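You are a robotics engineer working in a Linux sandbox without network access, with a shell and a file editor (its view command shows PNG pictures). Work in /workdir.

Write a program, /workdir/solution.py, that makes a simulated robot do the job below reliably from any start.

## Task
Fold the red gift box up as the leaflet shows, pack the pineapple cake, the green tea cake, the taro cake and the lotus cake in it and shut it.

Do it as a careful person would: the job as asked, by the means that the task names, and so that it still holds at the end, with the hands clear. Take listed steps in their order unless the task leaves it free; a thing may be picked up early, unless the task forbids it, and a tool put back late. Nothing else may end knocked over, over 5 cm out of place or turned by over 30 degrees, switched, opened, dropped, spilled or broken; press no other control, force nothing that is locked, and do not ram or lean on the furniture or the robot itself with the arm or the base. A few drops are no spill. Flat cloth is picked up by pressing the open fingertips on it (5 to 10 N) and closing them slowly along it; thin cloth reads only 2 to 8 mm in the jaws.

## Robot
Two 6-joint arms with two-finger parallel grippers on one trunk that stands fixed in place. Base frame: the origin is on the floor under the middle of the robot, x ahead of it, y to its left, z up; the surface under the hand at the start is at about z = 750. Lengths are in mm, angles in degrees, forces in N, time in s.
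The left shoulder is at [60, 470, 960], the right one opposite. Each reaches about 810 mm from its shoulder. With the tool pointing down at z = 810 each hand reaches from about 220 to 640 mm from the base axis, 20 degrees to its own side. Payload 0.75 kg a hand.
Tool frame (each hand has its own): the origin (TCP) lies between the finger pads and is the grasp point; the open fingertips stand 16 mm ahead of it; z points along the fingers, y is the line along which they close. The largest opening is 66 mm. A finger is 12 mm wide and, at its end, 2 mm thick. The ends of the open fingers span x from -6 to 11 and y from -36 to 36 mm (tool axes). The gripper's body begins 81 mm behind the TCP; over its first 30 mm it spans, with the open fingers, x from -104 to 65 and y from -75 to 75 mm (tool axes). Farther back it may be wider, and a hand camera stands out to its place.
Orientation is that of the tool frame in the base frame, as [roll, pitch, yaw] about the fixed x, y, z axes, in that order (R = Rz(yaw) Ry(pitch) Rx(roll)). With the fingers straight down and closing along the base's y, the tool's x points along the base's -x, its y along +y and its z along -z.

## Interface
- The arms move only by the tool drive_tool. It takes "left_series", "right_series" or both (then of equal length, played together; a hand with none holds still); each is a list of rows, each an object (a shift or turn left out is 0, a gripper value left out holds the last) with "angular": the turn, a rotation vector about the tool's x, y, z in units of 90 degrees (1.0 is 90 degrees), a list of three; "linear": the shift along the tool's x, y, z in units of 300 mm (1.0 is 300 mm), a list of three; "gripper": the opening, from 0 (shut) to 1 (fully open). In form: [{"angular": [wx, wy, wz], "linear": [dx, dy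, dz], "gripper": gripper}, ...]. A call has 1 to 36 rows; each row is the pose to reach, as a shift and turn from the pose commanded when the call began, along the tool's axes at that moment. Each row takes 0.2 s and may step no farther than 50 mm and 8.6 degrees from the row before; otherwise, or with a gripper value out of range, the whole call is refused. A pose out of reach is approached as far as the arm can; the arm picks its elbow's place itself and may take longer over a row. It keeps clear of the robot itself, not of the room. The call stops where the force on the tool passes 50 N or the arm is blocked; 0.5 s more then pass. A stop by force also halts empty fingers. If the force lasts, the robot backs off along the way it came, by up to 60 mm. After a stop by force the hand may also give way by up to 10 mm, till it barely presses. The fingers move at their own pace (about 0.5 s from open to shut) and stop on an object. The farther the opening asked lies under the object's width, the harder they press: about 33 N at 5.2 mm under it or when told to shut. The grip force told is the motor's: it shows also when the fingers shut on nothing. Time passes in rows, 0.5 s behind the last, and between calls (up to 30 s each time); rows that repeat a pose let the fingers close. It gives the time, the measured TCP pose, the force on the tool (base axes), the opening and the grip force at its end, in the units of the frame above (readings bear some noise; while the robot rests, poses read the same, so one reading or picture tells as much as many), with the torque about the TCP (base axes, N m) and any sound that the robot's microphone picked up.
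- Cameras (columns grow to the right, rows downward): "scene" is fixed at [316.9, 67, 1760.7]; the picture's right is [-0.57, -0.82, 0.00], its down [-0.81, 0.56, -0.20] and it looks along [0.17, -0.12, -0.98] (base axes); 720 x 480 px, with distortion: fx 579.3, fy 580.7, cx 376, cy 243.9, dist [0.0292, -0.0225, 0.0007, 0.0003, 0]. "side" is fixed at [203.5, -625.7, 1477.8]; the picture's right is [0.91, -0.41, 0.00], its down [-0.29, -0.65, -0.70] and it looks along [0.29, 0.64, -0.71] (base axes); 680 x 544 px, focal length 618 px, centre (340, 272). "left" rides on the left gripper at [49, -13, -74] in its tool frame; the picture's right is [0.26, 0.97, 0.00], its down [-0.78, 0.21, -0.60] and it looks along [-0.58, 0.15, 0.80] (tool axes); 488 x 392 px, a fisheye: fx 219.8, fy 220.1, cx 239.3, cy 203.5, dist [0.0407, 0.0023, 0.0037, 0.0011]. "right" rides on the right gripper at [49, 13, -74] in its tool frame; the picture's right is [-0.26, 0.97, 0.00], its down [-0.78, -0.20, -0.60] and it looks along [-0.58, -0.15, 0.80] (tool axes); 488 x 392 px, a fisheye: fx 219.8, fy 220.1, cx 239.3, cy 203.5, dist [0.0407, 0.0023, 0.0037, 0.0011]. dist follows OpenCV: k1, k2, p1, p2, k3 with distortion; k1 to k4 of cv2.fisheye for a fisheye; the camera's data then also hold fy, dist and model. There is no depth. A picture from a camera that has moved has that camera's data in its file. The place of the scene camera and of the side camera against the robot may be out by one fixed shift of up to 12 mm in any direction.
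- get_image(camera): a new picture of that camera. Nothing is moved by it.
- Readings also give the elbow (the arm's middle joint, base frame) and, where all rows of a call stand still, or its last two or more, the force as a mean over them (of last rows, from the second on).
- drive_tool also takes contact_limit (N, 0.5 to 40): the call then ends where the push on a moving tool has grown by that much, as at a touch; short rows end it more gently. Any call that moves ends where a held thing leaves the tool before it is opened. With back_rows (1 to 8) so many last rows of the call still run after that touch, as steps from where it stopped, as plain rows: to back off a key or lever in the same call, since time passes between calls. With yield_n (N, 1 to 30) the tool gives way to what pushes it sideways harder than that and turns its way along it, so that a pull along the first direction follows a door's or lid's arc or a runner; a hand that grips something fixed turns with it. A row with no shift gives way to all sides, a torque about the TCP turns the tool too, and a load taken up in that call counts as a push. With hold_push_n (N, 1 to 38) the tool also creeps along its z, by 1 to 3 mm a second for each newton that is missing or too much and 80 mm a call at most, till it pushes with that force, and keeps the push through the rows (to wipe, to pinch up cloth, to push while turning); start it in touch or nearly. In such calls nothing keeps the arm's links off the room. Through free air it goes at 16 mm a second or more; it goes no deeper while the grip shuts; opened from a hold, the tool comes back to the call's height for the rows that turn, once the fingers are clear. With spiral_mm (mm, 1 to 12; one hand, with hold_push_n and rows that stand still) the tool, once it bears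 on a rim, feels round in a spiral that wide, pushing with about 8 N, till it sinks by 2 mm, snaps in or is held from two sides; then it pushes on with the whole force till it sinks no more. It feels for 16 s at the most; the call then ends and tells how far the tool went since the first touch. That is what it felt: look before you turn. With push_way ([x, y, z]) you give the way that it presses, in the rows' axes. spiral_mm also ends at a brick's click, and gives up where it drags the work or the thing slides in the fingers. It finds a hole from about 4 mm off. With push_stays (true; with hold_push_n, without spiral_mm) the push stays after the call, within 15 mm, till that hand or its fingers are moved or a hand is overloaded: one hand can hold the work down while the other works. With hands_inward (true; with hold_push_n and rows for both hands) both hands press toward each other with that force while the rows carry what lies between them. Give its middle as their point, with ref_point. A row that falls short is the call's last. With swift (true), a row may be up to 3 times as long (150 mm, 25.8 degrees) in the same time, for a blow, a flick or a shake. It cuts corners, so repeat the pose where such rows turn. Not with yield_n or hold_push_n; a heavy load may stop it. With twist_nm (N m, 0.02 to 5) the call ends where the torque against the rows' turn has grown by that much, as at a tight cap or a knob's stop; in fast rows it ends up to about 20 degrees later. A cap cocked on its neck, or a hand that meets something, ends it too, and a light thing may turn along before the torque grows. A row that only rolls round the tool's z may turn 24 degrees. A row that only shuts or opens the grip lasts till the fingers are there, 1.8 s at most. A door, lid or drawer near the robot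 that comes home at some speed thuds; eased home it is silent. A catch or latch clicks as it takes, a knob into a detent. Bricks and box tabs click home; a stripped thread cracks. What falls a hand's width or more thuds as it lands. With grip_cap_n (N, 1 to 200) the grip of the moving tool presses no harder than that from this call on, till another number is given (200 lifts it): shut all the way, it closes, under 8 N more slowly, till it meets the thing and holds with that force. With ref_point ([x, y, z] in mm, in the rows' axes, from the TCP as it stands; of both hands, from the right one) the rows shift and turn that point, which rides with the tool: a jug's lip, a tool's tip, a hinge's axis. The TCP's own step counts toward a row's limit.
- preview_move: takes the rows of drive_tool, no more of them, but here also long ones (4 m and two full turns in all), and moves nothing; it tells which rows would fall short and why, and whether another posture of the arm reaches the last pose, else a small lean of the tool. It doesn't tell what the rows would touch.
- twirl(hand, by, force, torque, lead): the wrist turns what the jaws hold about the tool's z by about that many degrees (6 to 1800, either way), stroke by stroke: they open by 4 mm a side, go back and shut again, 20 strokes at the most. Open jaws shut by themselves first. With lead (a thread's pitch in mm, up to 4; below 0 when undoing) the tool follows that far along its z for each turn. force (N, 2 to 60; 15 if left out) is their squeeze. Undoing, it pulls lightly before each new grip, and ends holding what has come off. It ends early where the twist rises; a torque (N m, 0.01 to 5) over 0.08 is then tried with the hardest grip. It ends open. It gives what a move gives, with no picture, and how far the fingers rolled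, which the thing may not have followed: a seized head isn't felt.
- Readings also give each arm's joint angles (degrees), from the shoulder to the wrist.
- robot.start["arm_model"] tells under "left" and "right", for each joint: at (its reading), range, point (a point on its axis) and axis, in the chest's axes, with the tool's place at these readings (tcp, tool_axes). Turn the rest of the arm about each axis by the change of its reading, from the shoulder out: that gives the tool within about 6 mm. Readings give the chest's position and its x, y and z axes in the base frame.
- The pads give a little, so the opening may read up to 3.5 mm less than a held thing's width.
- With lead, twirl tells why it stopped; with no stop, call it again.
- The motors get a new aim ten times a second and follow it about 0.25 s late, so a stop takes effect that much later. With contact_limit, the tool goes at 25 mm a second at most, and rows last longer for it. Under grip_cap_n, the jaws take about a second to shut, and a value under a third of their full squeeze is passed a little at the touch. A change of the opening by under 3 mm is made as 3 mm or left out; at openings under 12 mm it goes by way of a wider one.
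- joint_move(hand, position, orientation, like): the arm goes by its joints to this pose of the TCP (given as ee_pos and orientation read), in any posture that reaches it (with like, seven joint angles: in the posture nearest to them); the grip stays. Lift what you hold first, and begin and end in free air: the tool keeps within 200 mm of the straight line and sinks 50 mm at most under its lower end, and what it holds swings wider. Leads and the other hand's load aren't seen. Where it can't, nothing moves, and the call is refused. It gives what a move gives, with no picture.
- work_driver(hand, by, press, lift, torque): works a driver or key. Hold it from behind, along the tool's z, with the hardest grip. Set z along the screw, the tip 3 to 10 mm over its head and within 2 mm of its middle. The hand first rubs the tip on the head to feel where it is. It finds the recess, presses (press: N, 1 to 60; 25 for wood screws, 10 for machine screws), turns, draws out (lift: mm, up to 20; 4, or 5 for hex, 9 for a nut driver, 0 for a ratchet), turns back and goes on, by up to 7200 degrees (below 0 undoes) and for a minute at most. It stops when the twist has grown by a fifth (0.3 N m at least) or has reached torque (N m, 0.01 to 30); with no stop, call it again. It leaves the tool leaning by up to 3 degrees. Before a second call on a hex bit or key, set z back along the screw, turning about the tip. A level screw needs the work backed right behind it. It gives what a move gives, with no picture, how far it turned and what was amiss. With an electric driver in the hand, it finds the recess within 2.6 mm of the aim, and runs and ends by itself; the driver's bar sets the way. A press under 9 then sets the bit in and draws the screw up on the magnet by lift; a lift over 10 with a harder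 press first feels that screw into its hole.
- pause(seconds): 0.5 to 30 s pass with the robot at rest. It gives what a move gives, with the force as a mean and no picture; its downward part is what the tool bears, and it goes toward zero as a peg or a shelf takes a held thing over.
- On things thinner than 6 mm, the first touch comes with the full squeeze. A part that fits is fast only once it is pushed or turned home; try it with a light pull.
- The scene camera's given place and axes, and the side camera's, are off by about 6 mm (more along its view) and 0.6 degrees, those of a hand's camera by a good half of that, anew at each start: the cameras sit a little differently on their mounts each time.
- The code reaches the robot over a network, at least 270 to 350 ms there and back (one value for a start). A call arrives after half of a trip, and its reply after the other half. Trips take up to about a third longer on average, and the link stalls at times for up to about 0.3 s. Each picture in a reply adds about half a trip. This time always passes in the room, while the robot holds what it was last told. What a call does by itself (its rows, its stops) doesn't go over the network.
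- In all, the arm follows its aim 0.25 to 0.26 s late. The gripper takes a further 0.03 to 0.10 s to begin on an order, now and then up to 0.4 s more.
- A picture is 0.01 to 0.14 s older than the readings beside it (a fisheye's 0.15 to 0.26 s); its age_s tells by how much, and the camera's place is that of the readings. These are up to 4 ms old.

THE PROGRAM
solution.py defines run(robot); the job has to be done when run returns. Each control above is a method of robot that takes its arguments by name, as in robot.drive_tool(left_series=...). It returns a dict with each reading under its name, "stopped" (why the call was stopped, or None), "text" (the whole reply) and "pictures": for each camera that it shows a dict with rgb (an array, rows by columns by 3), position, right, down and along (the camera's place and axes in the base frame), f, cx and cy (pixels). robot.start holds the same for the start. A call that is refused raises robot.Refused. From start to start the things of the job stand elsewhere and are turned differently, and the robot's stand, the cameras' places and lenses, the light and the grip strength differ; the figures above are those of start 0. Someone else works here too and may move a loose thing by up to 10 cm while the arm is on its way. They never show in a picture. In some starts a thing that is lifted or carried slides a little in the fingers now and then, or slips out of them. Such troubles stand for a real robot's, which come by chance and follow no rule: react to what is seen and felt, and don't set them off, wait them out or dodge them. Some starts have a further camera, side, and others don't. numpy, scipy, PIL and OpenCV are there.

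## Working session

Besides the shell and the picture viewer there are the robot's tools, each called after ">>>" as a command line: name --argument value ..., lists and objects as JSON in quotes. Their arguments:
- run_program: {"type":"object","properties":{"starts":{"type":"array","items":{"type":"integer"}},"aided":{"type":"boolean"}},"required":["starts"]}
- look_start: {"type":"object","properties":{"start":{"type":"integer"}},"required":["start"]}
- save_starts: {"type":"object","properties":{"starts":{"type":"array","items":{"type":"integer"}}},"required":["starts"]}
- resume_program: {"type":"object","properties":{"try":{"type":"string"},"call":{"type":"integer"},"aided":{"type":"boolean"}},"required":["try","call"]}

Start 0 reads:
clock: 0.0
left_ee_pos: [333.9, 111.1, 1016.4]
left_orientation: [179.3, -0.7, 179.7]
left_contact_force: [-0.3, -0.2, -0.1]
left_torque: [-0.08, 0.0, -0.01]
left_grip_width: 65.9
left_finger_force: 0.0
left_joint angles: [52.6, 19.2, 0.0, 72.2, 0.1, 89.6, 52.3]
left_elbow: [153.9, 346.8, 1223.9]
right_ee_pos: [312.7, -164.0, 1078.9]
right_orientation: [-179.3, -0.5, -179.8]
right_contact_force: [-0.5, -0.2, -0.2]
right_torque: [0.03, 0.0, -0.01]
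right_grip_width: 65.9
right_finger_force: 0.1
right_joint angles: [50.5, 8.2, 0.0, 76.0, -0.1, 96.7, 50.2]
right_elbow: [125.0, -392.1, 1247.9]
chest position: [-0.1, 0.0, 959.9]
chest axes: [[1.0, -0.0003, 0.0], [0.0003, 1.0, 0.0], [0.0, 0.0, 1.0]]
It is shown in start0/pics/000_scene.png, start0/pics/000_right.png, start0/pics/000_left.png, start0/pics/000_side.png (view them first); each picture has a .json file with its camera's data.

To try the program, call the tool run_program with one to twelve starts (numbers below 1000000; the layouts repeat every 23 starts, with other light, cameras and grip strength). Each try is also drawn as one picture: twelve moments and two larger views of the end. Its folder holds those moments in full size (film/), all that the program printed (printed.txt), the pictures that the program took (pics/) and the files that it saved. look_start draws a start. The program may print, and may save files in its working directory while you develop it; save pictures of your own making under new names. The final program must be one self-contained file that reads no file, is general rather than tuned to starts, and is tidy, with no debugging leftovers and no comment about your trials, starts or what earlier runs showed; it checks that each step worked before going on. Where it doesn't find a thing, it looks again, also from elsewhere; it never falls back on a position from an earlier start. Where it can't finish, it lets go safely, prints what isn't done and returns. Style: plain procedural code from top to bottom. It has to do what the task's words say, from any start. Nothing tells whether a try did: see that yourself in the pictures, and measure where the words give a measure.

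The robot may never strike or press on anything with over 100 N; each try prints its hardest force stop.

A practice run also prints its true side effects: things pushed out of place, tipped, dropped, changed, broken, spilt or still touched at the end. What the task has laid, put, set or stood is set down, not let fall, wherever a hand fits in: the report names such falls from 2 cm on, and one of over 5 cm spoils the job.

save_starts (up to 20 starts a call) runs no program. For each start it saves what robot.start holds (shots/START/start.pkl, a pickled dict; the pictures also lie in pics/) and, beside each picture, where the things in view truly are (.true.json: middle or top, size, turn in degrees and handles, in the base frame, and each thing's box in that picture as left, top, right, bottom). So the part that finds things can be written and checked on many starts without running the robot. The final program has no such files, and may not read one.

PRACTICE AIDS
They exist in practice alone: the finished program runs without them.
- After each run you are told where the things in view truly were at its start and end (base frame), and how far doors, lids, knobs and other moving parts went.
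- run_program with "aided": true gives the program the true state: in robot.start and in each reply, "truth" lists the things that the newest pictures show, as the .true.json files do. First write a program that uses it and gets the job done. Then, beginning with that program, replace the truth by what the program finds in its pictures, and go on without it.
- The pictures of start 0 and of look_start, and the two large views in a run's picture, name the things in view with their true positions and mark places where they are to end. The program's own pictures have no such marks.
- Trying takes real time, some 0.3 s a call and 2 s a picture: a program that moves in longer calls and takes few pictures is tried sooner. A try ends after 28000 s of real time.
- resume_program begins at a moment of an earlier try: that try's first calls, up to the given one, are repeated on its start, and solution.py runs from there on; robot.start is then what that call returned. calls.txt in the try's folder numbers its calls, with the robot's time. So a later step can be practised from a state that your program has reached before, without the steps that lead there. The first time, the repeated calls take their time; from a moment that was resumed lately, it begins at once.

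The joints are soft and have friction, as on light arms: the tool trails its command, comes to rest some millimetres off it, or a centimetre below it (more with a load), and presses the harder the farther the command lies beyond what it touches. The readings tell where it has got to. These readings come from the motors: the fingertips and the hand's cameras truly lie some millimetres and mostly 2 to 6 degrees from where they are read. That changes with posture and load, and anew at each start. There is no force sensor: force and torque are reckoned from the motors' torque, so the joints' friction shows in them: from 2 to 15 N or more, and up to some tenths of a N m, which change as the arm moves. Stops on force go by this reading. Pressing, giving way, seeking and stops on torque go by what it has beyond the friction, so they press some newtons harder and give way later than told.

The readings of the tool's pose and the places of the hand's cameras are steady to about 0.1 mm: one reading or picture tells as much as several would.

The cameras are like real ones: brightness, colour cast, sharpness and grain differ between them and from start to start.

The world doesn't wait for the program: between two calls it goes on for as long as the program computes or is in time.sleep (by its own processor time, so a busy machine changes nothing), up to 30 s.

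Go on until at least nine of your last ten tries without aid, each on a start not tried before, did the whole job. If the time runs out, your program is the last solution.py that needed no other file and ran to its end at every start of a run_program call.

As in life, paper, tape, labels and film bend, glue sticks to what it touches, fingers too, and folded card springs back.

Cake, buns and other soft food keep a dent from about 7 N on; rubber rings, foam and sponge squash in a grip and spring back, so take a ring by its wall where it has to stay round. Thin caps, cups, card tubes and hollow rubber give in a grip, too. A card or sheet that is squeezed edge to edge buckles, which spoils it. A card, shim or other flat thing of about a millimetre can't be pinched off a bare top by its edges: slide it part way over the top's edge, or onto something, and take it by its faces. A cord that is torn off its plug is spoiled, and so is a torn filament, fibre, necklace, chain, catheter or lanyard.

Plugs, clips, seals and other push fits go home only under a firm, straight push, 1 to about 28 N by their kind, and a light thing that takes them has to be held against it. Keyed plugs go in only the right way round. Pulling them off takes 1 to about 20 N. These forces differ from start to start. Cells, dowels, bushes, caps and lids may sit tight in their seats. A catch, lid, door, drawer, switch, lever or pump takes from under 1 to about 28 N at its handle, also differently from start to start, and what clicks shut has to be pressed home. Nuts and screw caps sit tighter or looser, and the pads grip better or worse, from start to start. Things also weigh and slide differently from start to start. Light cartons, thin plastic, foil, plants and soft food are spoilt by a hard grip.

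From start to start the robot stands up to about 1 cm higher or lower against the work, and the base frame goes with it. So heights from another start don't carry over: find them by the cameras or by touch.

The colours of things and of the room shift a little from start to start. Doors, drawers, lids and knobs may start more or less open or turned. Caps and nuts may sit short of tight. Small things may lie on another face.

```bash
cd /workdir; ls -laR . | head -50; cat start0/pics/*.json; nproc; python3 -V
```

```text
.:
total 16
drwxr-xr-x  4 agent agent 4096 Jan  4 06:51 .
drwxr-xr-x 22 root  root  4096 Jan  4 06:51 ..
drwxr-xr-x  2 agent agent 4096 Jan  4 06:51 pics
drwxr-xr-x  3 agent agent 4096 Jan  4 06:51 start0

./pics:
total 8
drwxr-xr-x 2 agent agent 4096 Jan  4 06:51 .
drwxr-xr-x 4 agent agent 4096 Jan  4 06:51 ..

./start0:
total 12
drwxr-xr-x 3 agent agent 4096 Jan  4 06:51 .
drwxr-xr-x 4 agent agent 4096 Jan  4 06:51 ..
drwxr-xr-x 2 agent agent 4096 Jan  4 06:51 pics

./start0/pics:
total 1612
drwxr-xr-x 2 agent agent   4096 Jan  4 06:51 .
drwxr-xr-x 3 agent agent   4096 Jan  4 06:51 ..
-rw-r--r-- 1 agent agent    270 Jan  1  1970 000_left.json
-rw-r--r-- 1 agent agent 297545 Jan  1  1970 000_left.png
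-rw-r--r-- 1 agent agent    272 Jan  1  1970 000_right.json
-rw-r--r-- 1 agent agent 256954 Jan  1  1970 000_right.png
-rw-r--r-- 1 agent agent    273 Jan  1  1970 000_scene.json
-rw-r--r-- 1 agent agent 462213 Jan  1  1970 000_scene.png
-rw-r--r-- 1 agent agent    197 Jan  1  1970 000_side.json
-rw-r--r-- 1 agent agent 604049 Jan  1  1970 000_side.png
{"position": [286.8, 97.0, 1091.0], "right": [-0.2508, 0.9679, 0.0141], "down": [0.7827, 0.1942, 0.5913], "along": [0.5695, 0.1593, -0.8064], "f": 219.8, "cx": 239.3, "cy": 203.5, "fy": 220.1, "dist": [0.0407, 0.0023, 0.0037, 0.0011], "model": "fisheye", "age_s": 0.209}{"position": [264.4, -150.3, 1153.8], "right": [0.2526, 0.9674, -0.0142], "down": [0.7804, -0.195, 0.594], "along": [0.5719, -0.1611, -0.8043], "f": 219.8, "cx": 239.3, "cy": 203.5, "fy": 220.1, "dist": [0.0407, 0.0023, 0.0037, 0.0011], "model": "fisheye", "age_s": 0.209}{"position": [316.9, 67.0, 1760.7], "right": [-0.5681, -0.823, 0.0], "down": [-0.8056, 0.5561, -0.2044], "along": [0.1682, -0.1161, -0.9789], "f": 579.3, "cx": 376.0, "cy": 243.9, "fy": 580.7, "dist": [0.0292, -0.0225, 0.0007, 0.0003, 0], "model": "radial", "age_s": 0.048}{"position": [203.5, -625.7, 1477.8], "right": [0.9138, -0.4062, 0.0], "down": [-0.2884, -0.6487, -0.7043], "along": [0.2861, 0.6436, -0.7099], "f": 618.2, "cx": 340.0, "cy": 272.0, "age_s": 0.113}2
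Python 3.13.15
```

View /workdir/start0/pics/000_scene.png

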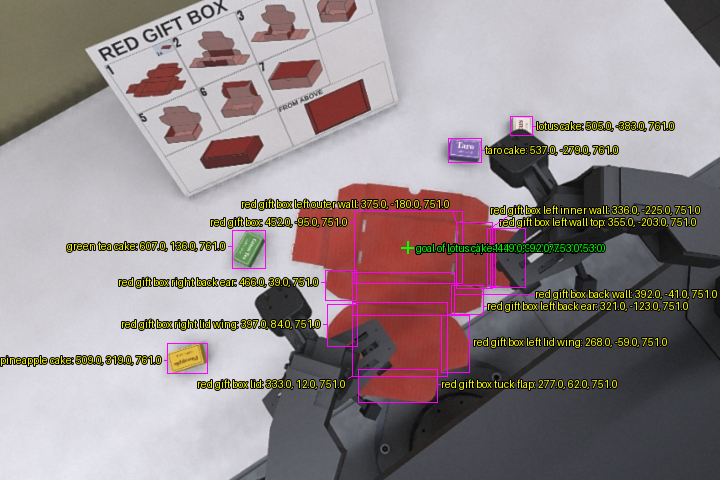

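View /workdir/start0/pics/000_side.png

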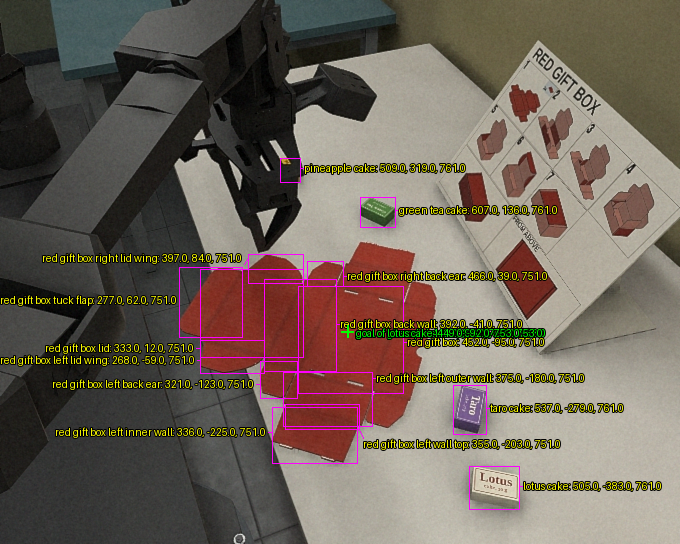

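View /workdir/start0/pics/000_left.png

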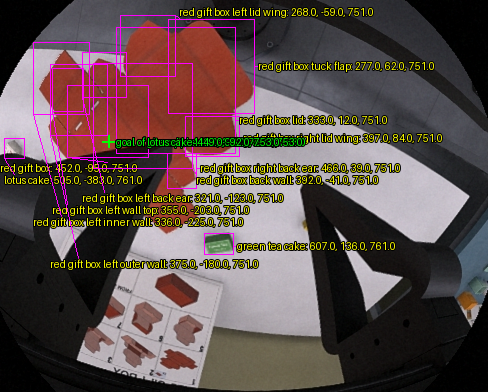

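View /workdir/start0/pics/000_right.png

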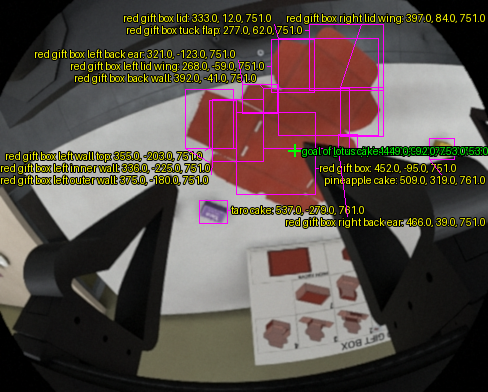

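>>> save_starts --starts '[0,1,2,3,4,5,6,7,8,9,10,11]'

```text
shots/0: start.pkl, pics/000_scene.true.json, pics/000_right.true.json, pics/000_left.true.json, pics/000_side.true.json
shots/1: start.pkl, pics/000_scene.true.json, pics/000_right.true.json, pics/000_left.true.json, pics/000_side.true.json
shots/2: start.pkl, pics/000_scene.true.json, pics/000_right.true.json, pics/000_left.true.json, pics/000_side.true.json
shots/3: start.pkl, pics/000_scene.true.json, pics/000_right.true.json, pics/000_left.true.json, pics/000_side.true.json
shots/4: start.pkl, pics/000_scene.true.json, pics/000_right.true.json, pics/000_left.true.json, pics/000_side.true.json
shots/5: start.pkl, pics/000_scene.true.json, pics/000_right.true.json, pics/000_left.true.json, pics/000_side.true.json
shots/6: start.pkl, pics/000_scene.true.json, pics/000_right.true.json, pics/000_left.true.json, pics/000_side.true.json
shots/7: start.pkl, pics/000_scene.true.json, pics/000_right.true.json, pics/000_left.true.json, pics/000_side.true.json
shots/8: start.pkl, pics/000_scene.true.json, pics/000_right.true.json, pics/000_left.true.json, pics/000_side.true.json
shots/9: start.pkl, pics/000_scene.true.json, pics/000_right.true.json, pics/000_left.true.json, pics/000_side.true.json
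shots/10: start.pkl, pics/000_scene.true.json, pics/000_right.true.json, pics/000_left.true.json, pics/000_side.true.json
shots/11: start.pkl, pics/000_scene.true.json, pics/000_right.true.json, pics/000_left.true.json, pics/000_side.true.json
```

```bash
cd /workdir; ls -R shots | head -60; cat shots/0/pics/*scene.true.json
```

```text
shots:
0
1
10
11
2
3
4
5
6
7
8
9

shots/0:
pics
start.pkl

shots/0/pics:
000_left.json
000_left.png
000_left.true.json
000_right.json
000_right.png
000_right.true.json
000_scene.json
000_scene.png
000_scene.true.json
000_side.json
000_side.png
000_side.true.json

shots/1:
pics
start.pkl

shots/1/pics:
000_left.json
000_left.png
000_left.true.json
000_right.json
000_right.png
000_right.true.json
000_scene.json
000_scene.png
000_scene.true.json
000_side.json
000_side.png
000_side.true.json

shots/10:
pics
start.pkl

shots/10/pics:
000_left.json
000_left.png
000_left.true.json
000_right.json
000_right.png
{"time_s": 0.0, "things": [{"name": "red gift box", "centre": [452.0, -95.0, 751.0], "size": [176.0, 108.0, 3.0], "yaw": 48.0, "tilt": 0, "foot_top_z": [750.0, 753.0], "box": [354, 211, 462, 283]}, {"name": "pineapple cake", "centre": [509.0, 319.0, 761.0], "size": [54.0, 33.0, 22.0], "yaw": 73.0, "tilt": 0, "foot_top_z": [750.0, 772.0], "box": [167, 343, 207, 373]}, {"name": "red gift box inside", "top": [449.0, -92.0, 753.0], "size": [132.0, 81.0], "yaw": 48.0}, {"name": "green tea cake", "centre": [607.0, 136.0, 761.0], "size": [54.0, 33.0, 22.0], "yaw": 119.0, "tilt": 0, "foot_top_z": [750.0, 772.0], "box": [232, 230, 265, 268]}, {"name": "taro cake", "centre": [537.0, -279.0, 761.0], "size": [54.0, 33.0, 22.0], "yaw": -132.0, "tilt": 0, "foot_top_z": [750.0, 772.0], "box": [448, 138, 481, 162]}, {"name": "lotus cake", "centre": [505.0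, -383.0, 761.0], "size": [54.0, 33.0, 22.0], "yaw": -37.0, "tilt": 0, "foot_top_z": [750.0, 772.0], "box": [510, 116, 532, 135]}, {"name": "red gift box right lid wing", "centre": [397.0, 84.0, 751.0], "handles": [[400.0, 104.0, 751.0]], "moves": "turns", "axis": [0.74, -0.67, 0.0], "pivot": [386.0, 68.0, 751.0], "now": 0.0, "shut_open": [90.0, 0.0], "box": [327, 304, 357, 346]}, {"name": "red gift box tuck flap", "centre": [277.0, 62.0, 751.0], "handles": [[266.0, 72.0, 751.0]], "moves": "turns", "axis": [0.67, 0.74, 0.0], "pivot": [295.0, 46.0, 751.0], "now": -0.0, "shut_open": [90.0, 0.0], "box": [358, 369, 437, 402]}, {"name": "red gift box lid", "centre": [333.0, 12.0, 751.0], "moves": "turns", "axis": [0.67, 0.74, 0.0], "pivot": [372.0, -23.0, 751.0], "now": -0.0, "shut_open": [90.0, 0.0], "box": [352, 302, 447, 376]}, {"name": "red gift box right back ear", "centre": [466.0, 39.0, 751.0], "handles": [[481.0, 50.0, 751.0]], "moves": "turns", "axis": [0.74, -0.67, 0.0], "pivot": [448.0, 23.0, 751.0], "now": 0.0, "shut_open": [90.0, 0.0], "box": [325, 270, 356, 300]}, {"name": "red gift box back wall", "centre": [392.0, -41.0, 751.0], "moves": "turns", "axis": [0.67, 0.74, 0.0], "pivot": [412.0, -59.0, 751.0], "now": -0.0, "shut_open": [90.0, 0.0], "box": [352, 272, 454, 315]}, {"name": "red gift box left lid wing", "centre": [268.0, -59.0, 751.0], "handles": [[249.0, -64.0, 751.0]], "moves": "turns", "axis": [-0.74, 0.67, 0.0], "pivot": [283.0, -47.0, 751.0], "now": 0.0, "shut_open": [90.0, 0.0], "box": [441, 315, 469, 372]}, {"name": "red gift box left back ear", "centre": [321.0, -123.0, 751.0], "handles": [[311.0, -139.0, 751.0]], "moves": "turns", "axis": [-0.74, 0.67, 0.0], "pivot": [335.0, -104.0, 751.0], "now": 0.0, "shut_open": [90.0, 0.0], "box": [451, 285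, 483, 314]}, {"name": "red gift box left wall top", "centre": [355.0, -203.0, 751.0], "moves": "turns", "axis": [-0.74, 0.67, 0.0], "pivot": [358.0, -200.0, 751.0], "now": 0.0, "shut_open": [90.0, 0.0], "box": [487, 228, 495, 286]}, {"name": "red gift box left inner wall", "centre": [336.0, -225.0, 751.0], "handles": [[324.0, -238.0, 751.0]], "moves": "turns", "axis": [-0.74, 0.67, 0.0], "pivot": [353.0, -205.0, 751.0], "now": 0.0, "shut_open": [90.0, 0.0], "box": [490, 228, 525, 287]}, {"name": "red gift box left outer wall", "centre": [375.0, -180.0, 751.0], "moves": "turns", "axis": [-0.74, 0.67, 0.0], "pivot": [393.0, -161.0, 751.0], "now": -0.0, "shut_open": [90.0, 0.0], "box": [456, 222, 492, 288]}]}
```

```bash
cd /workdir; cat > /tmp/a.py <<'E'
import pickle, json, numpy as np
s=pickle.load(open('shots/0/start.pkl','rb'))
for k,v in s.items():
    if k=='pictures':
        for c,p in v.items(): print(c,{a:(b if a!='rgb' else b.shape) for a,b in p.items()})
    else: print(k,v)
for i in range(12):
    print('---',i, list(pickle.load(open(f'shots/{i}/start.pkl','rb'))['pictures']))
    seen={}
    for c in ['scene','side','left','right']:
        try: t=json.load(open(f'shots/{i}/pics/000_{c}.true.json'))
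        except: continue
        for th in t['things']: seen[th['name']]=th
    for n,th in seen.items():
        if i in(1,2) or 'pivot' not in th: print({k:v for k,v in th.items() if k not in('box','moves')})
E
python3 /tmp/a.py; pip list 2>/dev/null
```

```text
stopped None
text clock: 0.0
left_ee_pos: [333.9, 111.1, 1016.4]
left_orientation: [179.3, -0.7, 179.7]
left_contact_force: [-0.3, -0.2, -0.1]
left_torque: [-0.08, 0.0, -0.01]
left_grip_width: 65.9
left_finger_force: 0.0
left_joint angles: [52.6, 19.2, 0.0, 72.2, 0.1, 89.6, 52.3]
left_elbow: [153.9, 346.8, 1223.9]
right_ee_pos: [312.7, -164.0, 1078.9]
right_orientation: [-179.3, -0.5, -179.8]
right_contact_force: [-0.5, -0.2, -0.2]
right_torque: [0.03, 0.0, -0.01]
right_grip_width: 65.9
right_finger_force: 0.1
right_joint angles: [50.5, 8.2, 0.0, 76.0, -0.1, 96.7, 50.2]
right_elbow: [125.0, -392.1, 1247.9]
chest position: [-0.1, 0.0, 959.9]
chest axes: [[1.0, -0.0003, 0.0], [0.0003, 1.0, 0.0], [0.0, 0.0, 1.0]]
clock 0.0
left_ee_pos [333.9, 111.1, 1016.4]
left_orientation [179.3, -0.7, 179.7]
left_contact_force [-0.3, -0.2, -0.1]
left_torque [-0.08, 0.0, -0.01]
left_grip_width 65.9
left_finger_force 0.0
left_joint angles [52.6, 19.2, 0.0, 72.2, 0.1, 89.6, 52.3]
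left_elbow [153.9, 346.8, 1223.9]
right_ee_pos [312.7, -164.0, 1078.9]
right_orientation [-179.3, -0.5, -179.8]
right_contact_force [-0.5, -0.2, -0.2]
right_torque [0.03, 0.0, -0.01]
right_grip_width 65.9
right_finger_force 0.1
right_joint angles [50.5, 8.2, 0.0, 76.0, -0.1, 96.7, 50.2]
right_elbow [125.0, -392.1, 1247.9]
chest position [-0.1, 0.0, 959.9]
chest axes [[1.0, -0.0003, 0.0], [0.0003, 1.0, 0.0], [0.0, 0.0, 1.0]]
scene {'position': array([ 316.9,   67. , 1760.7]), 'right': array([-0.5681, -0.823 ,  0.    ]), 'down': array([-0.8056,  0.5561, -0.2044]), 'along': array([ 0.1682, -0.1161, -0.9789]), 'f': 579.3, 'cx': 376.0, 'cy': 243.9, 'fy': 580.7, 'dist': array([ 0.0292, -0.0225,  0.0007,  0.0003,  0.    ]), 'model': 'radial', 'age_s': 0.048, 'rgb': (480, 720, 3)}
right {'position': array([ 264.4, -150.3, 1153.8]), 'right': array([ 0.2526,  0.9674, -0.0142]), 'down': array([ 0.7804, -0.195 ,  0.594 ]), 'along': array([ 0.5719, -0.1611, -0.8043]), 'f': 219.8, 'cx': 239.3, 'cy': 203.5, 'fy': 220.1, 'dist': array([0.0407, 0.0023, 0.0037, 0.0011]), 'model': 'fisheye', 'age_s': 0.209, 'rgb': (392, 488, 3)}
left {'position': array([ 286.8,   97. , 1091. ]), 'right': array([-0.2508,  0.9679,  0.0141]), 'down': array([0.7827, 0.1942, 0.5913]), 'along': array([ 0.5695,  0.1593, -0.8064]), 'f': 219.8, 'cx': 239.3, 'cy': 203.5, 'fy': 220.1, 'dist': array([0.0407, 0.0023, 0.0037, 0.0011]), 'model': 'fisheye', 'age_s': 0.209, 'rgb': (392, 488, 3)}
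side {'position': array([ 203.5, -625.7, 1477.8]), 'right': array([ 0.9138, -0.4062,  0.    ]), 'down': array([-0.2884, -0.6487, -0.7043]), 'along': array([ 0.2861,  0.6436, -0.7099]), 'f': 618.2, 'cx': 340.0, 'cy': 272.0, 'age_s': 0.113, 'rgb': (544, 680, 3)}
arm_model {'left': {'at': [52.56, 19.2, 0.0, 72.23, 0.15, 89.55, 52.26], 'range': [[-175.0, 175.0], [-104.0, 70.0], [0.0, 0.0], [2.0, 178.0], [-175.0, 175.0], [-105.0, 126.0], [-175.0, 175.0]], 'point': [[60.0, 470.0, -48.0], [60.0, 470.0, 0.0], [60.0, 470.0, 0.0], [154.2, 347.0, 263.7], [275.7, 188.3, 258.7], [336.5, 108.9, 256.2], [335.1, 110.1, 151.5]], 'axis': [[0.0, 0.0, -1.0], [0.794, 0.6079, 0.0], [0.0, 0.0, 0.0], [0.794, 0.6079, 0.0], [-0.6077, 0.7938, 0.025], [0.794, 0.6079, -0.0026], [0.0125, -0.0121, 0.9998]], 'slides': [False, False, False, False, False, False, False], 'tcp': [334.0, 111.3, 56.5], 'tool_axes': [[-0.9999, 0.0044, 0.0118], [0.0046, 0.9999, 0.012], [-0.0117, 0.0121, -0.9999]]}, 'right': {'at': [50.51, 8.2, 0.0, 76.03, -0.06, 96.67, 50.2], 'range': [[-175.0, 175.0], [-104.0, 70.0], [0.0, 0.0], [2.0, 178.0], [-175.0, 175.0], [-105.0, 126.0], [-175.0, 175.0]], 'point': [[60.0, -470.0, -48.1], [60.0, -470.0, 0.0], [60.0, -470.0, 0.0], [124.7, -391.5, 288.4], [251.2, -238.0, 308.6], [314.5, -161.2, 318.6], [313.6, -162.5, 213.9]], 'axis': [[0.0, 0.0, 1.0], [-0.7717, 0.636, 0.0], [0.0, 0.0, 0.0], [-0.7717, 0.636, 0.0], [0.6328, 0.7678, 0.1007], [-0.7716, 0.6361, -0.0011], [-0.009, -0.0127, -0.9999]], 'slides': [False, False, False, False, False, False, False], 'tcp': [312.8, -163.7, 118.9], 'tool_axes': [[-1.0, -0.0043, 0.0083], [-0.0044, 0.9999, -0.0126], [-0.0082, -0.0127, -0.9999]]}}
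--- 0 ['scene', 'right', 'left', 'side']
{'name': 'red gift box', 'centre': [452.0, -95.0, 751.0], 'size': [176.0, 108.0, 3.0], 'yaw': 48.0, 'tilt': 0, 'foot_top_z': [750.0, 753.0]}
{'name': 'pineapple cake', 'centre': [509.0, 319.0, 761.0], 'size': [54.0, 33.0, 22.0], 'yaw': 73.0, 'tilt': 0, 'foot_top_z': [750.0, 772.0]}
{'name': 'red gift box inside', 'top': [449.0, -92.0, 753.0], 'size': [132.0, 81.0], 'yaw': 48.0}
{'name': 'green tea cake', 'centre': [607.0, 136.0, 761.0], 'size': [54.0, 33.0, 22.0], 'yaw': 119.0, 'tilt': 0, 'foot_top_z': [750.0, 772.0]}
{'name': 'taro cake', 'centre': [537.0, -279.0, 761.0], 'size': [54.0, 33.0, 22.0], 'yaw': -132.0, 'tilt': 0, 'foot_top_z': [750.0, 772.0]}
{'name': 'lotus cake', 'centre': [505.0, -383.0, 761.0], 'size': [54.0, 33.0, 22.0], 'yaw': -37.0, 'tilt': 0, 'foot_top_z': [750.0, 772.0]}
--- 1 ['scene', 'right', 'left', 'side']
{'name': 'red gift box', 'centre': [420.0, 152.0, 755.0], 'size': [176.0, 108.0, 3.0], 'yaw': -68.0, 'tilt': 0, 'foot_top_z': [754.0, 757.0]}
{'name': 'pineapple cake', 'centre': [378.0, 407.0, 765.0], 'size': [54.0, 33.0, 22.0], 'yaw': 60.0, 'tilt': 0, 'foot_top_z': [754.0, 776.0]}
{'name': 'red gift box inside', 'top': [423.0, 154.0, 757.0], 'size': [132.0, 81.0], 'yaw': -68.0}
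{'name': 'green tea cake', 'centre': [504.0, 407.0, 765.0], 'size': [54.0, 33.0, 22.0], 'yaw': 59.0, 'tilt': 0, 'foot_top_z': [754.0, 776.0]}
{'name': 'taro cake', 'centre': [389.0, -126.0, 765.0], 'size': [54.0, 33.0, 22.0], 'yaw': 23.0, 'tilt': 0, 'foot_top_z': [754.0, 776.0]}
{'name': 'lotus cake', 'centre': [570.0, -81.0, 765.0], 'size': [54.0, 33.0, 22.0], 'yaw': 90.0, 'tilt': 0, 'foot_top_z': [754.0, 776.0]}
{'name': 'red gift box left inner wall', 'centre': [356.0, 314.0, 755.0], 'handles': [[349.0, 331.0, 755.0]], 'axis': [0.93, 0.37, 0.0], 'pivot': [365.0, 290.0, 755.0], 'now': 0.0, 'shut_open': [90.0, 0.0]}
{'name': 'red gift box left wall top', 'centre': [367.0, 287.0, 755.0], 'axis': [0.93, 0.37, 0.0], 'pivot': [368.0, 284.0, 755.0], 'now': 0.0, 'shut_open': [90.0, 0.0]}
{'name': 'red gift box right front ear', 'centre': [386.0, 22.0, 755.0], 'handles': [[396.0, 6.0, 755.0]], 'axis': [-0.93, -0.37, 0.0], 'pivot': [375.0, 43.0, 755.0], 'now': -0.0, 'shut_open': [90.0, 0.0]}
{'name': 'red gift box left outer wall', 'centre': [378.0, 259.0, 755.0], 'axis': [0.93, 0.37, 0.0], 'pivot': [387.0, 234.0, 755.0], 'now': -0.0, 'shut_open': [90.0, 0.0]}
{'name': 'red gift box left front ear', 'centre': [306.0, 224.0, 755.0], 'handles': [[303.0, 243.0, 755.0]], 'axis': [0.93, 0.37, 0.0], 'pivot': [313.0, 201.0, 755.0], 'now': -0.0, 'shut_open': [90.0, 0.0]}
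{'name': 'red gift box front wall', 'centre': [345.0, 123.0, 755.0], 'axis': [-0.37, 0.93, 0.0], 'pivot': [370.0, 132.0, 755.0], 'now': 0.0, 'shut_open': [90.0, 0.0]}
{'name': 'red gift box left back ear', 'centre': [454.0, 282.0, 755.0], 'handles': [[443.0, 298.0, 755.0]], 'axis': [0.93, 0.37, 0.0], 'pivot': [464.0, 261.0, 755.0], 'now': 0.0, 'shut_open': [90.0, 0.0]}
{'name': 'red gift box right outer wall', 'centre': [462.0, 45.0, 755.0], 'axis': [-0.93, -0.37, 0.0], 'pivot': [452.0, 70.0, 755.0], 'now': -0.0, 'shut_open': [90.0, 0.0]}
{'name': 'red gift box right wall top', 'centre': [473.0, 17.0, 755.0], 'axis': [-0.93, -0.37, 0.0], 'pivot': [472.0, 21.0, 755.0], 'now': 0.0, 'shut_open': [90.0, 0.0]}
{'name': 'red gift box right inner wall', 'centre': [484.0, -10.0, 755.0], 'handles': [[490.0, -27.0, 755.0]], 'axis': [-0.93, -0.37, 0.0], 'pivot': [474.0, 14.0, 755.0], 'now': 0.0, 'shut_open': [90.0, 0.0]}
--- 2 ['scene', 'right', 'left', 'side']
{'name': 'red gift box', 'centre': [396.0, 18.0, 743.0], 'size': [176.0, 108.0, 3.0], 'yaw': -35.0, 'tilt': 0, 'foot_top_z': [741.0, 744.0]}
{'name': 'pineapple cake', 'centre': [324.0, 535.0, 752.0], 'size': [54.0, 33.0, 22.0], 'yaw': -56.0, 'tilt': 0, 'foot_top_z': [741.0, 763.0]}
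{'name': 'red gift box inside', 'top': [398.0, 21.0, 744.0], 'size': [132.0, 81.0], 'yaw': -35.0}
{'name': 'green tea cake', 'centre': [367.0, 406.0, 752.0], 'size': [54.0, 33.0, 22.0], 'yaw': -96.0, 'tilt': 0, 'foot_top_z': [741.0, 763.0]}
{'name': 'taro cake', 'centre': [414.0, -206.0, 752.0], 'size': [54.0, 33.0, 22.0], 'yaw': 29.0, 'tilt': 0, 'foot_top_z': [741.0, 763.0]}
{'name': 'lotus cake', 'centre': [595.0, -188.0, 752.0], 'size': [54.0, 33.0, 22.0], 'yaw': 42.0, 'tilt': 0, 'foot_top_z': [741.0, 763.0]}
{'name': 'red gift box left lid wing', 'centre': [411.0, 205.0, 743.0], 'handles': [[403.0, 224.0, 743.0]], 'axis': [0.58, 0.81, 0.0], 'pivot': [425.0, 191.0, 743.0], 'now': 0.0, 'shut_open': [90.0, 0.0]}
{'name': 'red gift box left back ear', 'centre': [353.0, 145.0, 743.0], 'handles': [[336.0, 153.0, 743.0]], 'axis': [0.58, 0.81, 0.0], 'pivot': [374.0, 133.0, 743.0], 'now': 0.0, 'shut_open': [90.0, 0.0]}
{'name': 'red gift box front wall', 'centre': [349.0, -47.0, 743.0], 'axis': [-0.81, 0.58, 0.0], 'pivot': [365.0, -26.0, 743.0], 'now': 0.0, 'shut_open': [90.0, 0.0]}
{'name': 'red gift box right front ear', 'centre': [438.0, -109.0, 743.0], 'handles': [[456.0, -117.0, 743.0]], 'axis': [-0.58, -0.81, 0.0], 'pivot': [418.0, -97.0, 743.0], 'now': -0.0, 'shut_open': [90.0, 0.0]}
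{'name': 'red gift box left wall top', 'centre': [278.0, 102.0, 743.0], 'axis': [0.58, 0.81, 0.0], 'pivot': [281.0, 100.0, 743.0], 'now': 0.0, 'shut_open': [90.0, 0.0]}
{'name': 'red gift box left inner wall', 'centre': [254.0, 119.0, 743.0], 'handles': [[239.0, 130.0, 743.0]], 'axis': [0.58, 0.81, 0.0], 'pivot': [275.0, 104.0, 743.0], 'now': 0.0, 'shut_open': [90.0, 0.0]}
{'name': 'red gift box left outer wall', 'centre': [302.0, 85.0, 743.0], 'axis': [0.58, 0.81, 0.0], 'pivot': [324.0, 69.0, 743.0], 'now': -0.0, 'shut_open': [90.0, 0.0]}
{'name': 'red gift box left front ear', 'centre': [262.0, 16.0, 743.0], 'handles': [[249.0, 30.0, 743.0]], 'axis': [0.58, 0.81, 0.0], 'pivot': [280.0, 1.0, 743.0], 'now': -0.0, 'shut_open': [90.0, 0.0]}
{'name': 'red gift box lid', 'centre': [488.0, 148.0, 743.0], 'axis': [0.81, -0.58, 0.0], 'pivot': [458.0, 105.0, 743.0], 'now': -0.0, 'shut_open': [90.0, 0.0]}
{'name': 'red gift box back wall', 'centre': [443.0, 84.0, 743.0], 'axis': [0.81, -0.58, 0.0], 'pivot': [427.0, 62.0, 743.0], 'now': -0.0, 'shut_open': [90.0, 0.0]}
--- 3 ['scene', 'right', 'left', 'side']
{'name': 'red gift box', 'centre': [425.0, 109.0, 748.0], 'size': [176.0, 108.0, 3.0], 'yaw': 113.0, 'tilt': 0, 'foot_top_z': [747.0, 750.0]}
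{'name': 'pineapple cake', 'centre': [457.0, 338.0, 758.0], 'size': [54.0, 33.0, 22.0], 'yaw': 148.0, 'tilt': 0, 'foot_top_z': [747.0, 769.0]}
{'name': 'red gift box inside', 'top': [421.0, 108.0, 750.0], 'size': [132.0, 81.0], 'yaw': 113.0}
{'name': 'green tea cake', 'centre': [337.0, 352.0, 758.0], 'size': [54.0, 33.0, 22.0], 'yaw': -103.0, 'tilt': 0, 'foot_top_z': [747.0, 769.0]}
{'name': 'taro cake', 'centre': [291.0, -192.0, 758.0], 'size': [54.0, 33.0, 22.0], 'yaw': 65.0, 'tilt': 0, 'foot_top_z': [747.0, 769.0]}
{'name': 'lotus cake', 'centre': [413.0, -248.0, 758.0], 'size': [54.0, 33.0, 22.0], 'yaw': -122.0, 'tilt': 0, 'foot_top_z': [747.0, 769.0]}
--- 4 ['scene', 'right', 'left', 'side']
{'name': 'red gift box', 'centre': [414.0, -7.0, 755.0], 'size': [176.0, 108.0, 3.0], 'yaw': 16.0, 'tilt': 0, 'foot_top_z': [753.0, 756.0]}
{'name': 'pineapple cake', 'centre': [604.0, 150.0, 764.0], 'size': [54.0, 33.0, 22.0], 'yaw': 23.0, 'tilt': 0, 'foot_top_z': [753.0, 775.0]}
{'name': 'red gift box inside', 'top': [413.0, -3.0, 756.0], 'size': [132.0, 81.0], 'yaw': 16.0}
{'name': 'green tea cake', 'centre': [350.0, 337.0, 764.0], 'size': [54.0, 33.0, 22.0], 'yaw': -51.0, 'tilt': 0, 'foot_top_z': [753.0, 775.0]}
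{'name': 'taro cake', 'centre': [561.0, -367.0, 764.0], 'size': [54.0, 33.0, 22.0], 'yaw': -66.0, 'tilt': 0, 'foot_top_z': [753.0, 775.0]}
{'name': 'lotus cake', 'centre': [405.0, -479.0, 764.0], 'size': [54.0, 33.0, 22.0], 'yaw': 7.0, 'tilt': 0, 'foot_top_z': [753.0, 775.0]}
--- 5 ['scene', 'right', 'left', 'side']
{'name': 'red gift box', 'centre': [327.0, 13.0, 754.0], 'size': [176.0, 108.0, 3.0], 'yaw': -96.0, 'tilt': 0, 'foot_top_z': [752.0, 755.0]}
{'name': 'pineapple cake', 'centre': [473.0, 276.0, 763.0], 'size': [54.0, 33.0, 22.0], 'yaw': 3.0, 'tilt': 0, 'foot_top_z': [752.0, 774.0]}
{'name': 'red gift box inside', 'top': [331.0, 13.0, 755.0], 'size': [132.0, 81.0], 'yaw': -96.0}
{'name': 'green tea cake', 'centre': [386.0, 324.0, 763.0], 'size': [54.0, 33.0, 22.0], 'yaw': -165.0, 'tilt': 0, 'foot_top_z': [752.0, 774.0]}
{'name': 'taro cake', 'centre': [287.0, -253.0, 763.0], 'size': [54.0, 33.0, 22.0], 'yaw': 47.0, 'tilt': 0, 'foot_top_z': [752.0, 774.0]}
{'name': 'lotus cake', 'centre': [537.0, -143.0, 763.0], 'size': [54.0, 33.0, 22.0], 'yaw': 50.0, 'tilt': 0, 'foot_top_z': [752.0, 774.0]}
--- 6 ['scene', 'right', 'left', 'side']
{'name': 'red gift box', 'centre': [400.0, -163.0, 755.0], 'size': [176.0, 108.0, 3.0], 'yaw': -56.0, 'tilt': 0, 'foot_top_z': [753.0, 756.0]}
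{'name': 'pineapple cake', 'centre': [513.0, 206.0, 764.0], 'size': [54.0, 33.0, 22.0], 'yaw': 11.0, 'tilt': 0, 'foot_top_z': [753.0, 775.0]}
{'name': 'red gift box inside', 'top': [403.0, -161.0, 756.0], 'size': [132.0, 81.0], 'yaw': -56.0}
{'name': 'green tea cake', 'centre': [588.0, 127.0, 764.0], 'size': [54.0, 33.0, 22.0], 'yaw': -1.0, 'tilt': 0, 'foot_top_z': [753.0, 775.0]}
{'name': 'taro cake', 'centre': [369.0, -386.0, 764.0], 'size': [54.0, 33.0, 22.0], 'yaw': -53.0, 'tilt': 0, 'foot_top_z': [753.0, 775.0]}
{'name': 'lotus cake', 'centre': [606.0, -351.0, 764.0], 'size': [54.0, 33.0, 22.0], 'yaw': 29.0, 'tilt': 0, 'foot_top_z': [753.0, 775.0]}
--- 7 ['scene', 'right', 'left', 'side']
{'name': 'red gift box', 'centre': [411.0, 58.0, 753.0], 'size': [176.0, 108.0, 3.0], 'yaw': -169.0, 'tilt': 0, 'foot_top_z': [751.0, 754.0]}
{'name': 'pineapple cake', 'centre': [373.0, 391.0, 762.0], 'size': [54.0, 33.0, 22.0], 'yaw': -165.0, 'tilt': 0, 'foot_top_z': [751.0, 773.0]}
{'name': 'red gift box inside', 'top': [411.0, 54.0, 754.0], 'size': [132.0, 81.0], 'yaw': -169.0}
{'name': 'green tea cake', 'centre': [296.0, 235.0, 762.0], 'size': [54.0, 33.0, 22.0], 'yaw': 136.0, 'tilt': 0, 'foot_top_z': [751.0, 773.0]}
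{'name': 'taro cake', 'centre': [631.0, -230.0, 762.0], 'size': [54.0, 33.0, 22.0], 'yaw': 41.0, 'tilt': 0, 'foot_top_z': [751.0, 773.0]}
{'name': 'lotus cake', 'centre': [378.0, -290.0, 762.0], 'size': [54.0, 33.0, 22.0], 'yaw': -42.0, 'tilt': 0, 'foot_top_z': [751.0, 773.0]}
--- 8 ['scene', 'right', 'left', 'side']
{'name': 'red gift box', 'centre': [376.0, -95.0, 750.0], 'size': [176.0, 108.0, 3.0], 'yaw': -3.0, 'tilt': 0, 'foot_top_z': [749.0, 752.0]}
{'name': 'pineapple cake', 'centre': [340.0, 262.0, 760.0], 'size': [54.0, 33.0, 22.0], 'yaw': 91.0, 'tilt': 0, 'foot_top_z': [749.0, 771.0]}
{'name': 'red gift box inside', 'top': [376.0, -91.0, 752.0], 'size': [132.0, 81.0], 'yaw': -3.0}
{'name': 'green tea cake', 'centre': [547.0, 113.0, 760.0], 'size': [54.0, 33.0, 22.0], 'yaw': 47.0, 'tilt': 0, 'foot_top_z': [749.0, 771.0]}
{'name': 'taro cake', 'centre': [385.0, -346.0, 760.0], 'size': [54.0, 33.0, 22.0], 'yaw': -118.0, 'tilt': 0, 'foot_top_z': [749.0, 771.0]}
{'name': 'lotus cake', 'centre': [495.0, -254.0, 760.0], 'size': [54.0, 33.0, 22.0], 'yaw': 103.0, 'tilt': 0, 'foot_top_z': [749.0, 771.0]}
--- 9 ['scene', 'right', 'left', 'side']
{'name': 'red gift box', 'centre': [341.0, 117.0, 742.0], 'size': [176.0, 108.0, 3.0], 'yaw': -70.0, 'tilt': 0, 'foot_top_z': [740.0, 743.0]}
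{'name': 'pineapple cake', 'centre': [498.0, 358.0, 751.0], 'size': [54.0, 33.0, 22.0], 'yaw': 29.0, 'tilt': 0, 'foot_top_z': [740.0, 762.0]}
{'name': 'red gift box inside', 'top': [345.0, 119.0, 743.0], 'size': [132.0, 81.0], 'yaw': -70.0}
{'name': 'green tea cake', 'centre': [398.0, 380.0, 751.0], 'size': [54.0, 33.0, 22.0], 'yaw': 122.0, 'tilt': 0, 'foot_top_z': [740.0, 762.0]}
{'name': 'taro cake', 'centre': [307.0, -188.0, 751.0], 'size': [54.0, 33.0, 22.0], 'yaw': 107.0, 'tilt': 0, 'foot_top_z': [740.0, 762.0]}
{'name': 'lotus cake', 'centre': [450.0, -161.0, 751.0], 'size': [54.0, 33.0, 22.0], 'yaw': 150.0, 'tilt': 0, 'foot_top_z': [740.0, 762.0]}
--- 10 ['scene', 'right', 'left', 'side']
{'name': 'red gift box', 'centre': [355.0, -42.0, 751.0], 'size': [176.0, 108.0, 3.0], 'yaw': -85.0, 'tilt': 0, 'foot_top_z': [750.0, 753.0]}
{'name': 'pineapple cake', 'centre': [434.0, 206.0, 761.0], 'size': [54.0, 33.0, 22.0], 'yaw': -139.0, 'tilt': 0, 'foot_top_z': [750.0, 772.0]}
{'name': 'red gift box inside', 'top': [359.0, -42.0, 753.0], 'size': [132.0, 81.0], 'yaw': -85.0}
{'name': 'green tea cake', 'centre': [305.0, 324.0, 761.0], 'size': [54.0, 33.0, 22.0], 'yaw': 130.0, 'tilt': 0, 'foot_top_z': [750.0, 772.0]}
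{'name': 'taro cake', 'centre': [466.0, -296.0, 761.0], 'size': [54.0, 33.0, 22.0], 'yaw': -160.0, 'tilt': 0, 'foot_top_z': [750.0, 772.0]}
{'name': 'lotus cake', 'centre': [537.0, -450.0, 761.0], 'size': [54.0, 33.0, 22.0], 'yaw': -170.0, 'tilt': 0, 'foot_top_z': [750.0, 772.0]}
--- 11 ['scene', 'right', 'left', 'side']
{'name': 'red gift box', 'centre': [436.0, 163.0, 747.0], 'size': [176.0, 108.0, 3.0], 'yaw': 92.0, 'tilt': 0, 'foot_top_z': [746.0, 749.0]}
{'name': 'pineapple cake', 'centre': [311.0, 386.0, 757.0], 'size': [54.0, 33.0, 22.0], 'yaw': 55.0, 'tilt': 0, 'foot_top_z': [746.0, 768.0]}
{'name': 'red gift box inside', 'top': [432.0, 163.0, 749.0], 'size': [132.0, 81.0], 'yaw': 92.0}
{'name': 'green tea cake', 'centre': [538.0, 401.0, 757.0], 'size': [54.0, 33.0, 22.0], 'yaw': 78.0, 'tilt': 0, 'foot_top_z': [746.0, 768.0]}
{'name': 'taro cake', 'centre': [335.0, -302.0, 757.0], 'size': [54.0, 33.0, 22.0], 'yaw': -180.0, 'tilt': 0, 'foot_top_z': [746.0, 768.0]}
{'name': 'lotus cake', 'centre': [493.0, -225.0, 757.0], 'size': [54.0, 33.0, 22.0], 'yaw': -133.0, 'tilt': 0, 'foot_top_z': [746.0, 768.0]}
```

```bash
cd /workdir; mkdir -p v; cat > /tmp/b.py <<'E'
from PIL import Image
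W=Image.new('RGB',(720*3,480*4))
for i in range(12):
    im=Image.open(f'shots/{i}/pics/000_scene.png'); print(im.size)
    W.paste(im.resize((720,480)),(720*(i%3),480*(i//3)))
W.save('v/all_scene.png')
im=Image.open('shots/0/pics/000_scene.png').crop((70,0,410,210)).resize((1700,1050),Image.LANCZOS); im.save('v/leaf.png')
im=Image.open('shots/0/pics/000_side.png').crop((160,220,460,480)).resize((1500,1300),Image.LANCZOS); im.save('v/blank.png')
E
python3 /tmp/b.py
```

```text
(720, 480)
(720, 480)
(720, 480)
(720, 480)
(720, 480)
(720, 480)
(720, 480)
(720, 480)
(720, 480)
(720, 480)
(720, 480)
(720, 480)
```

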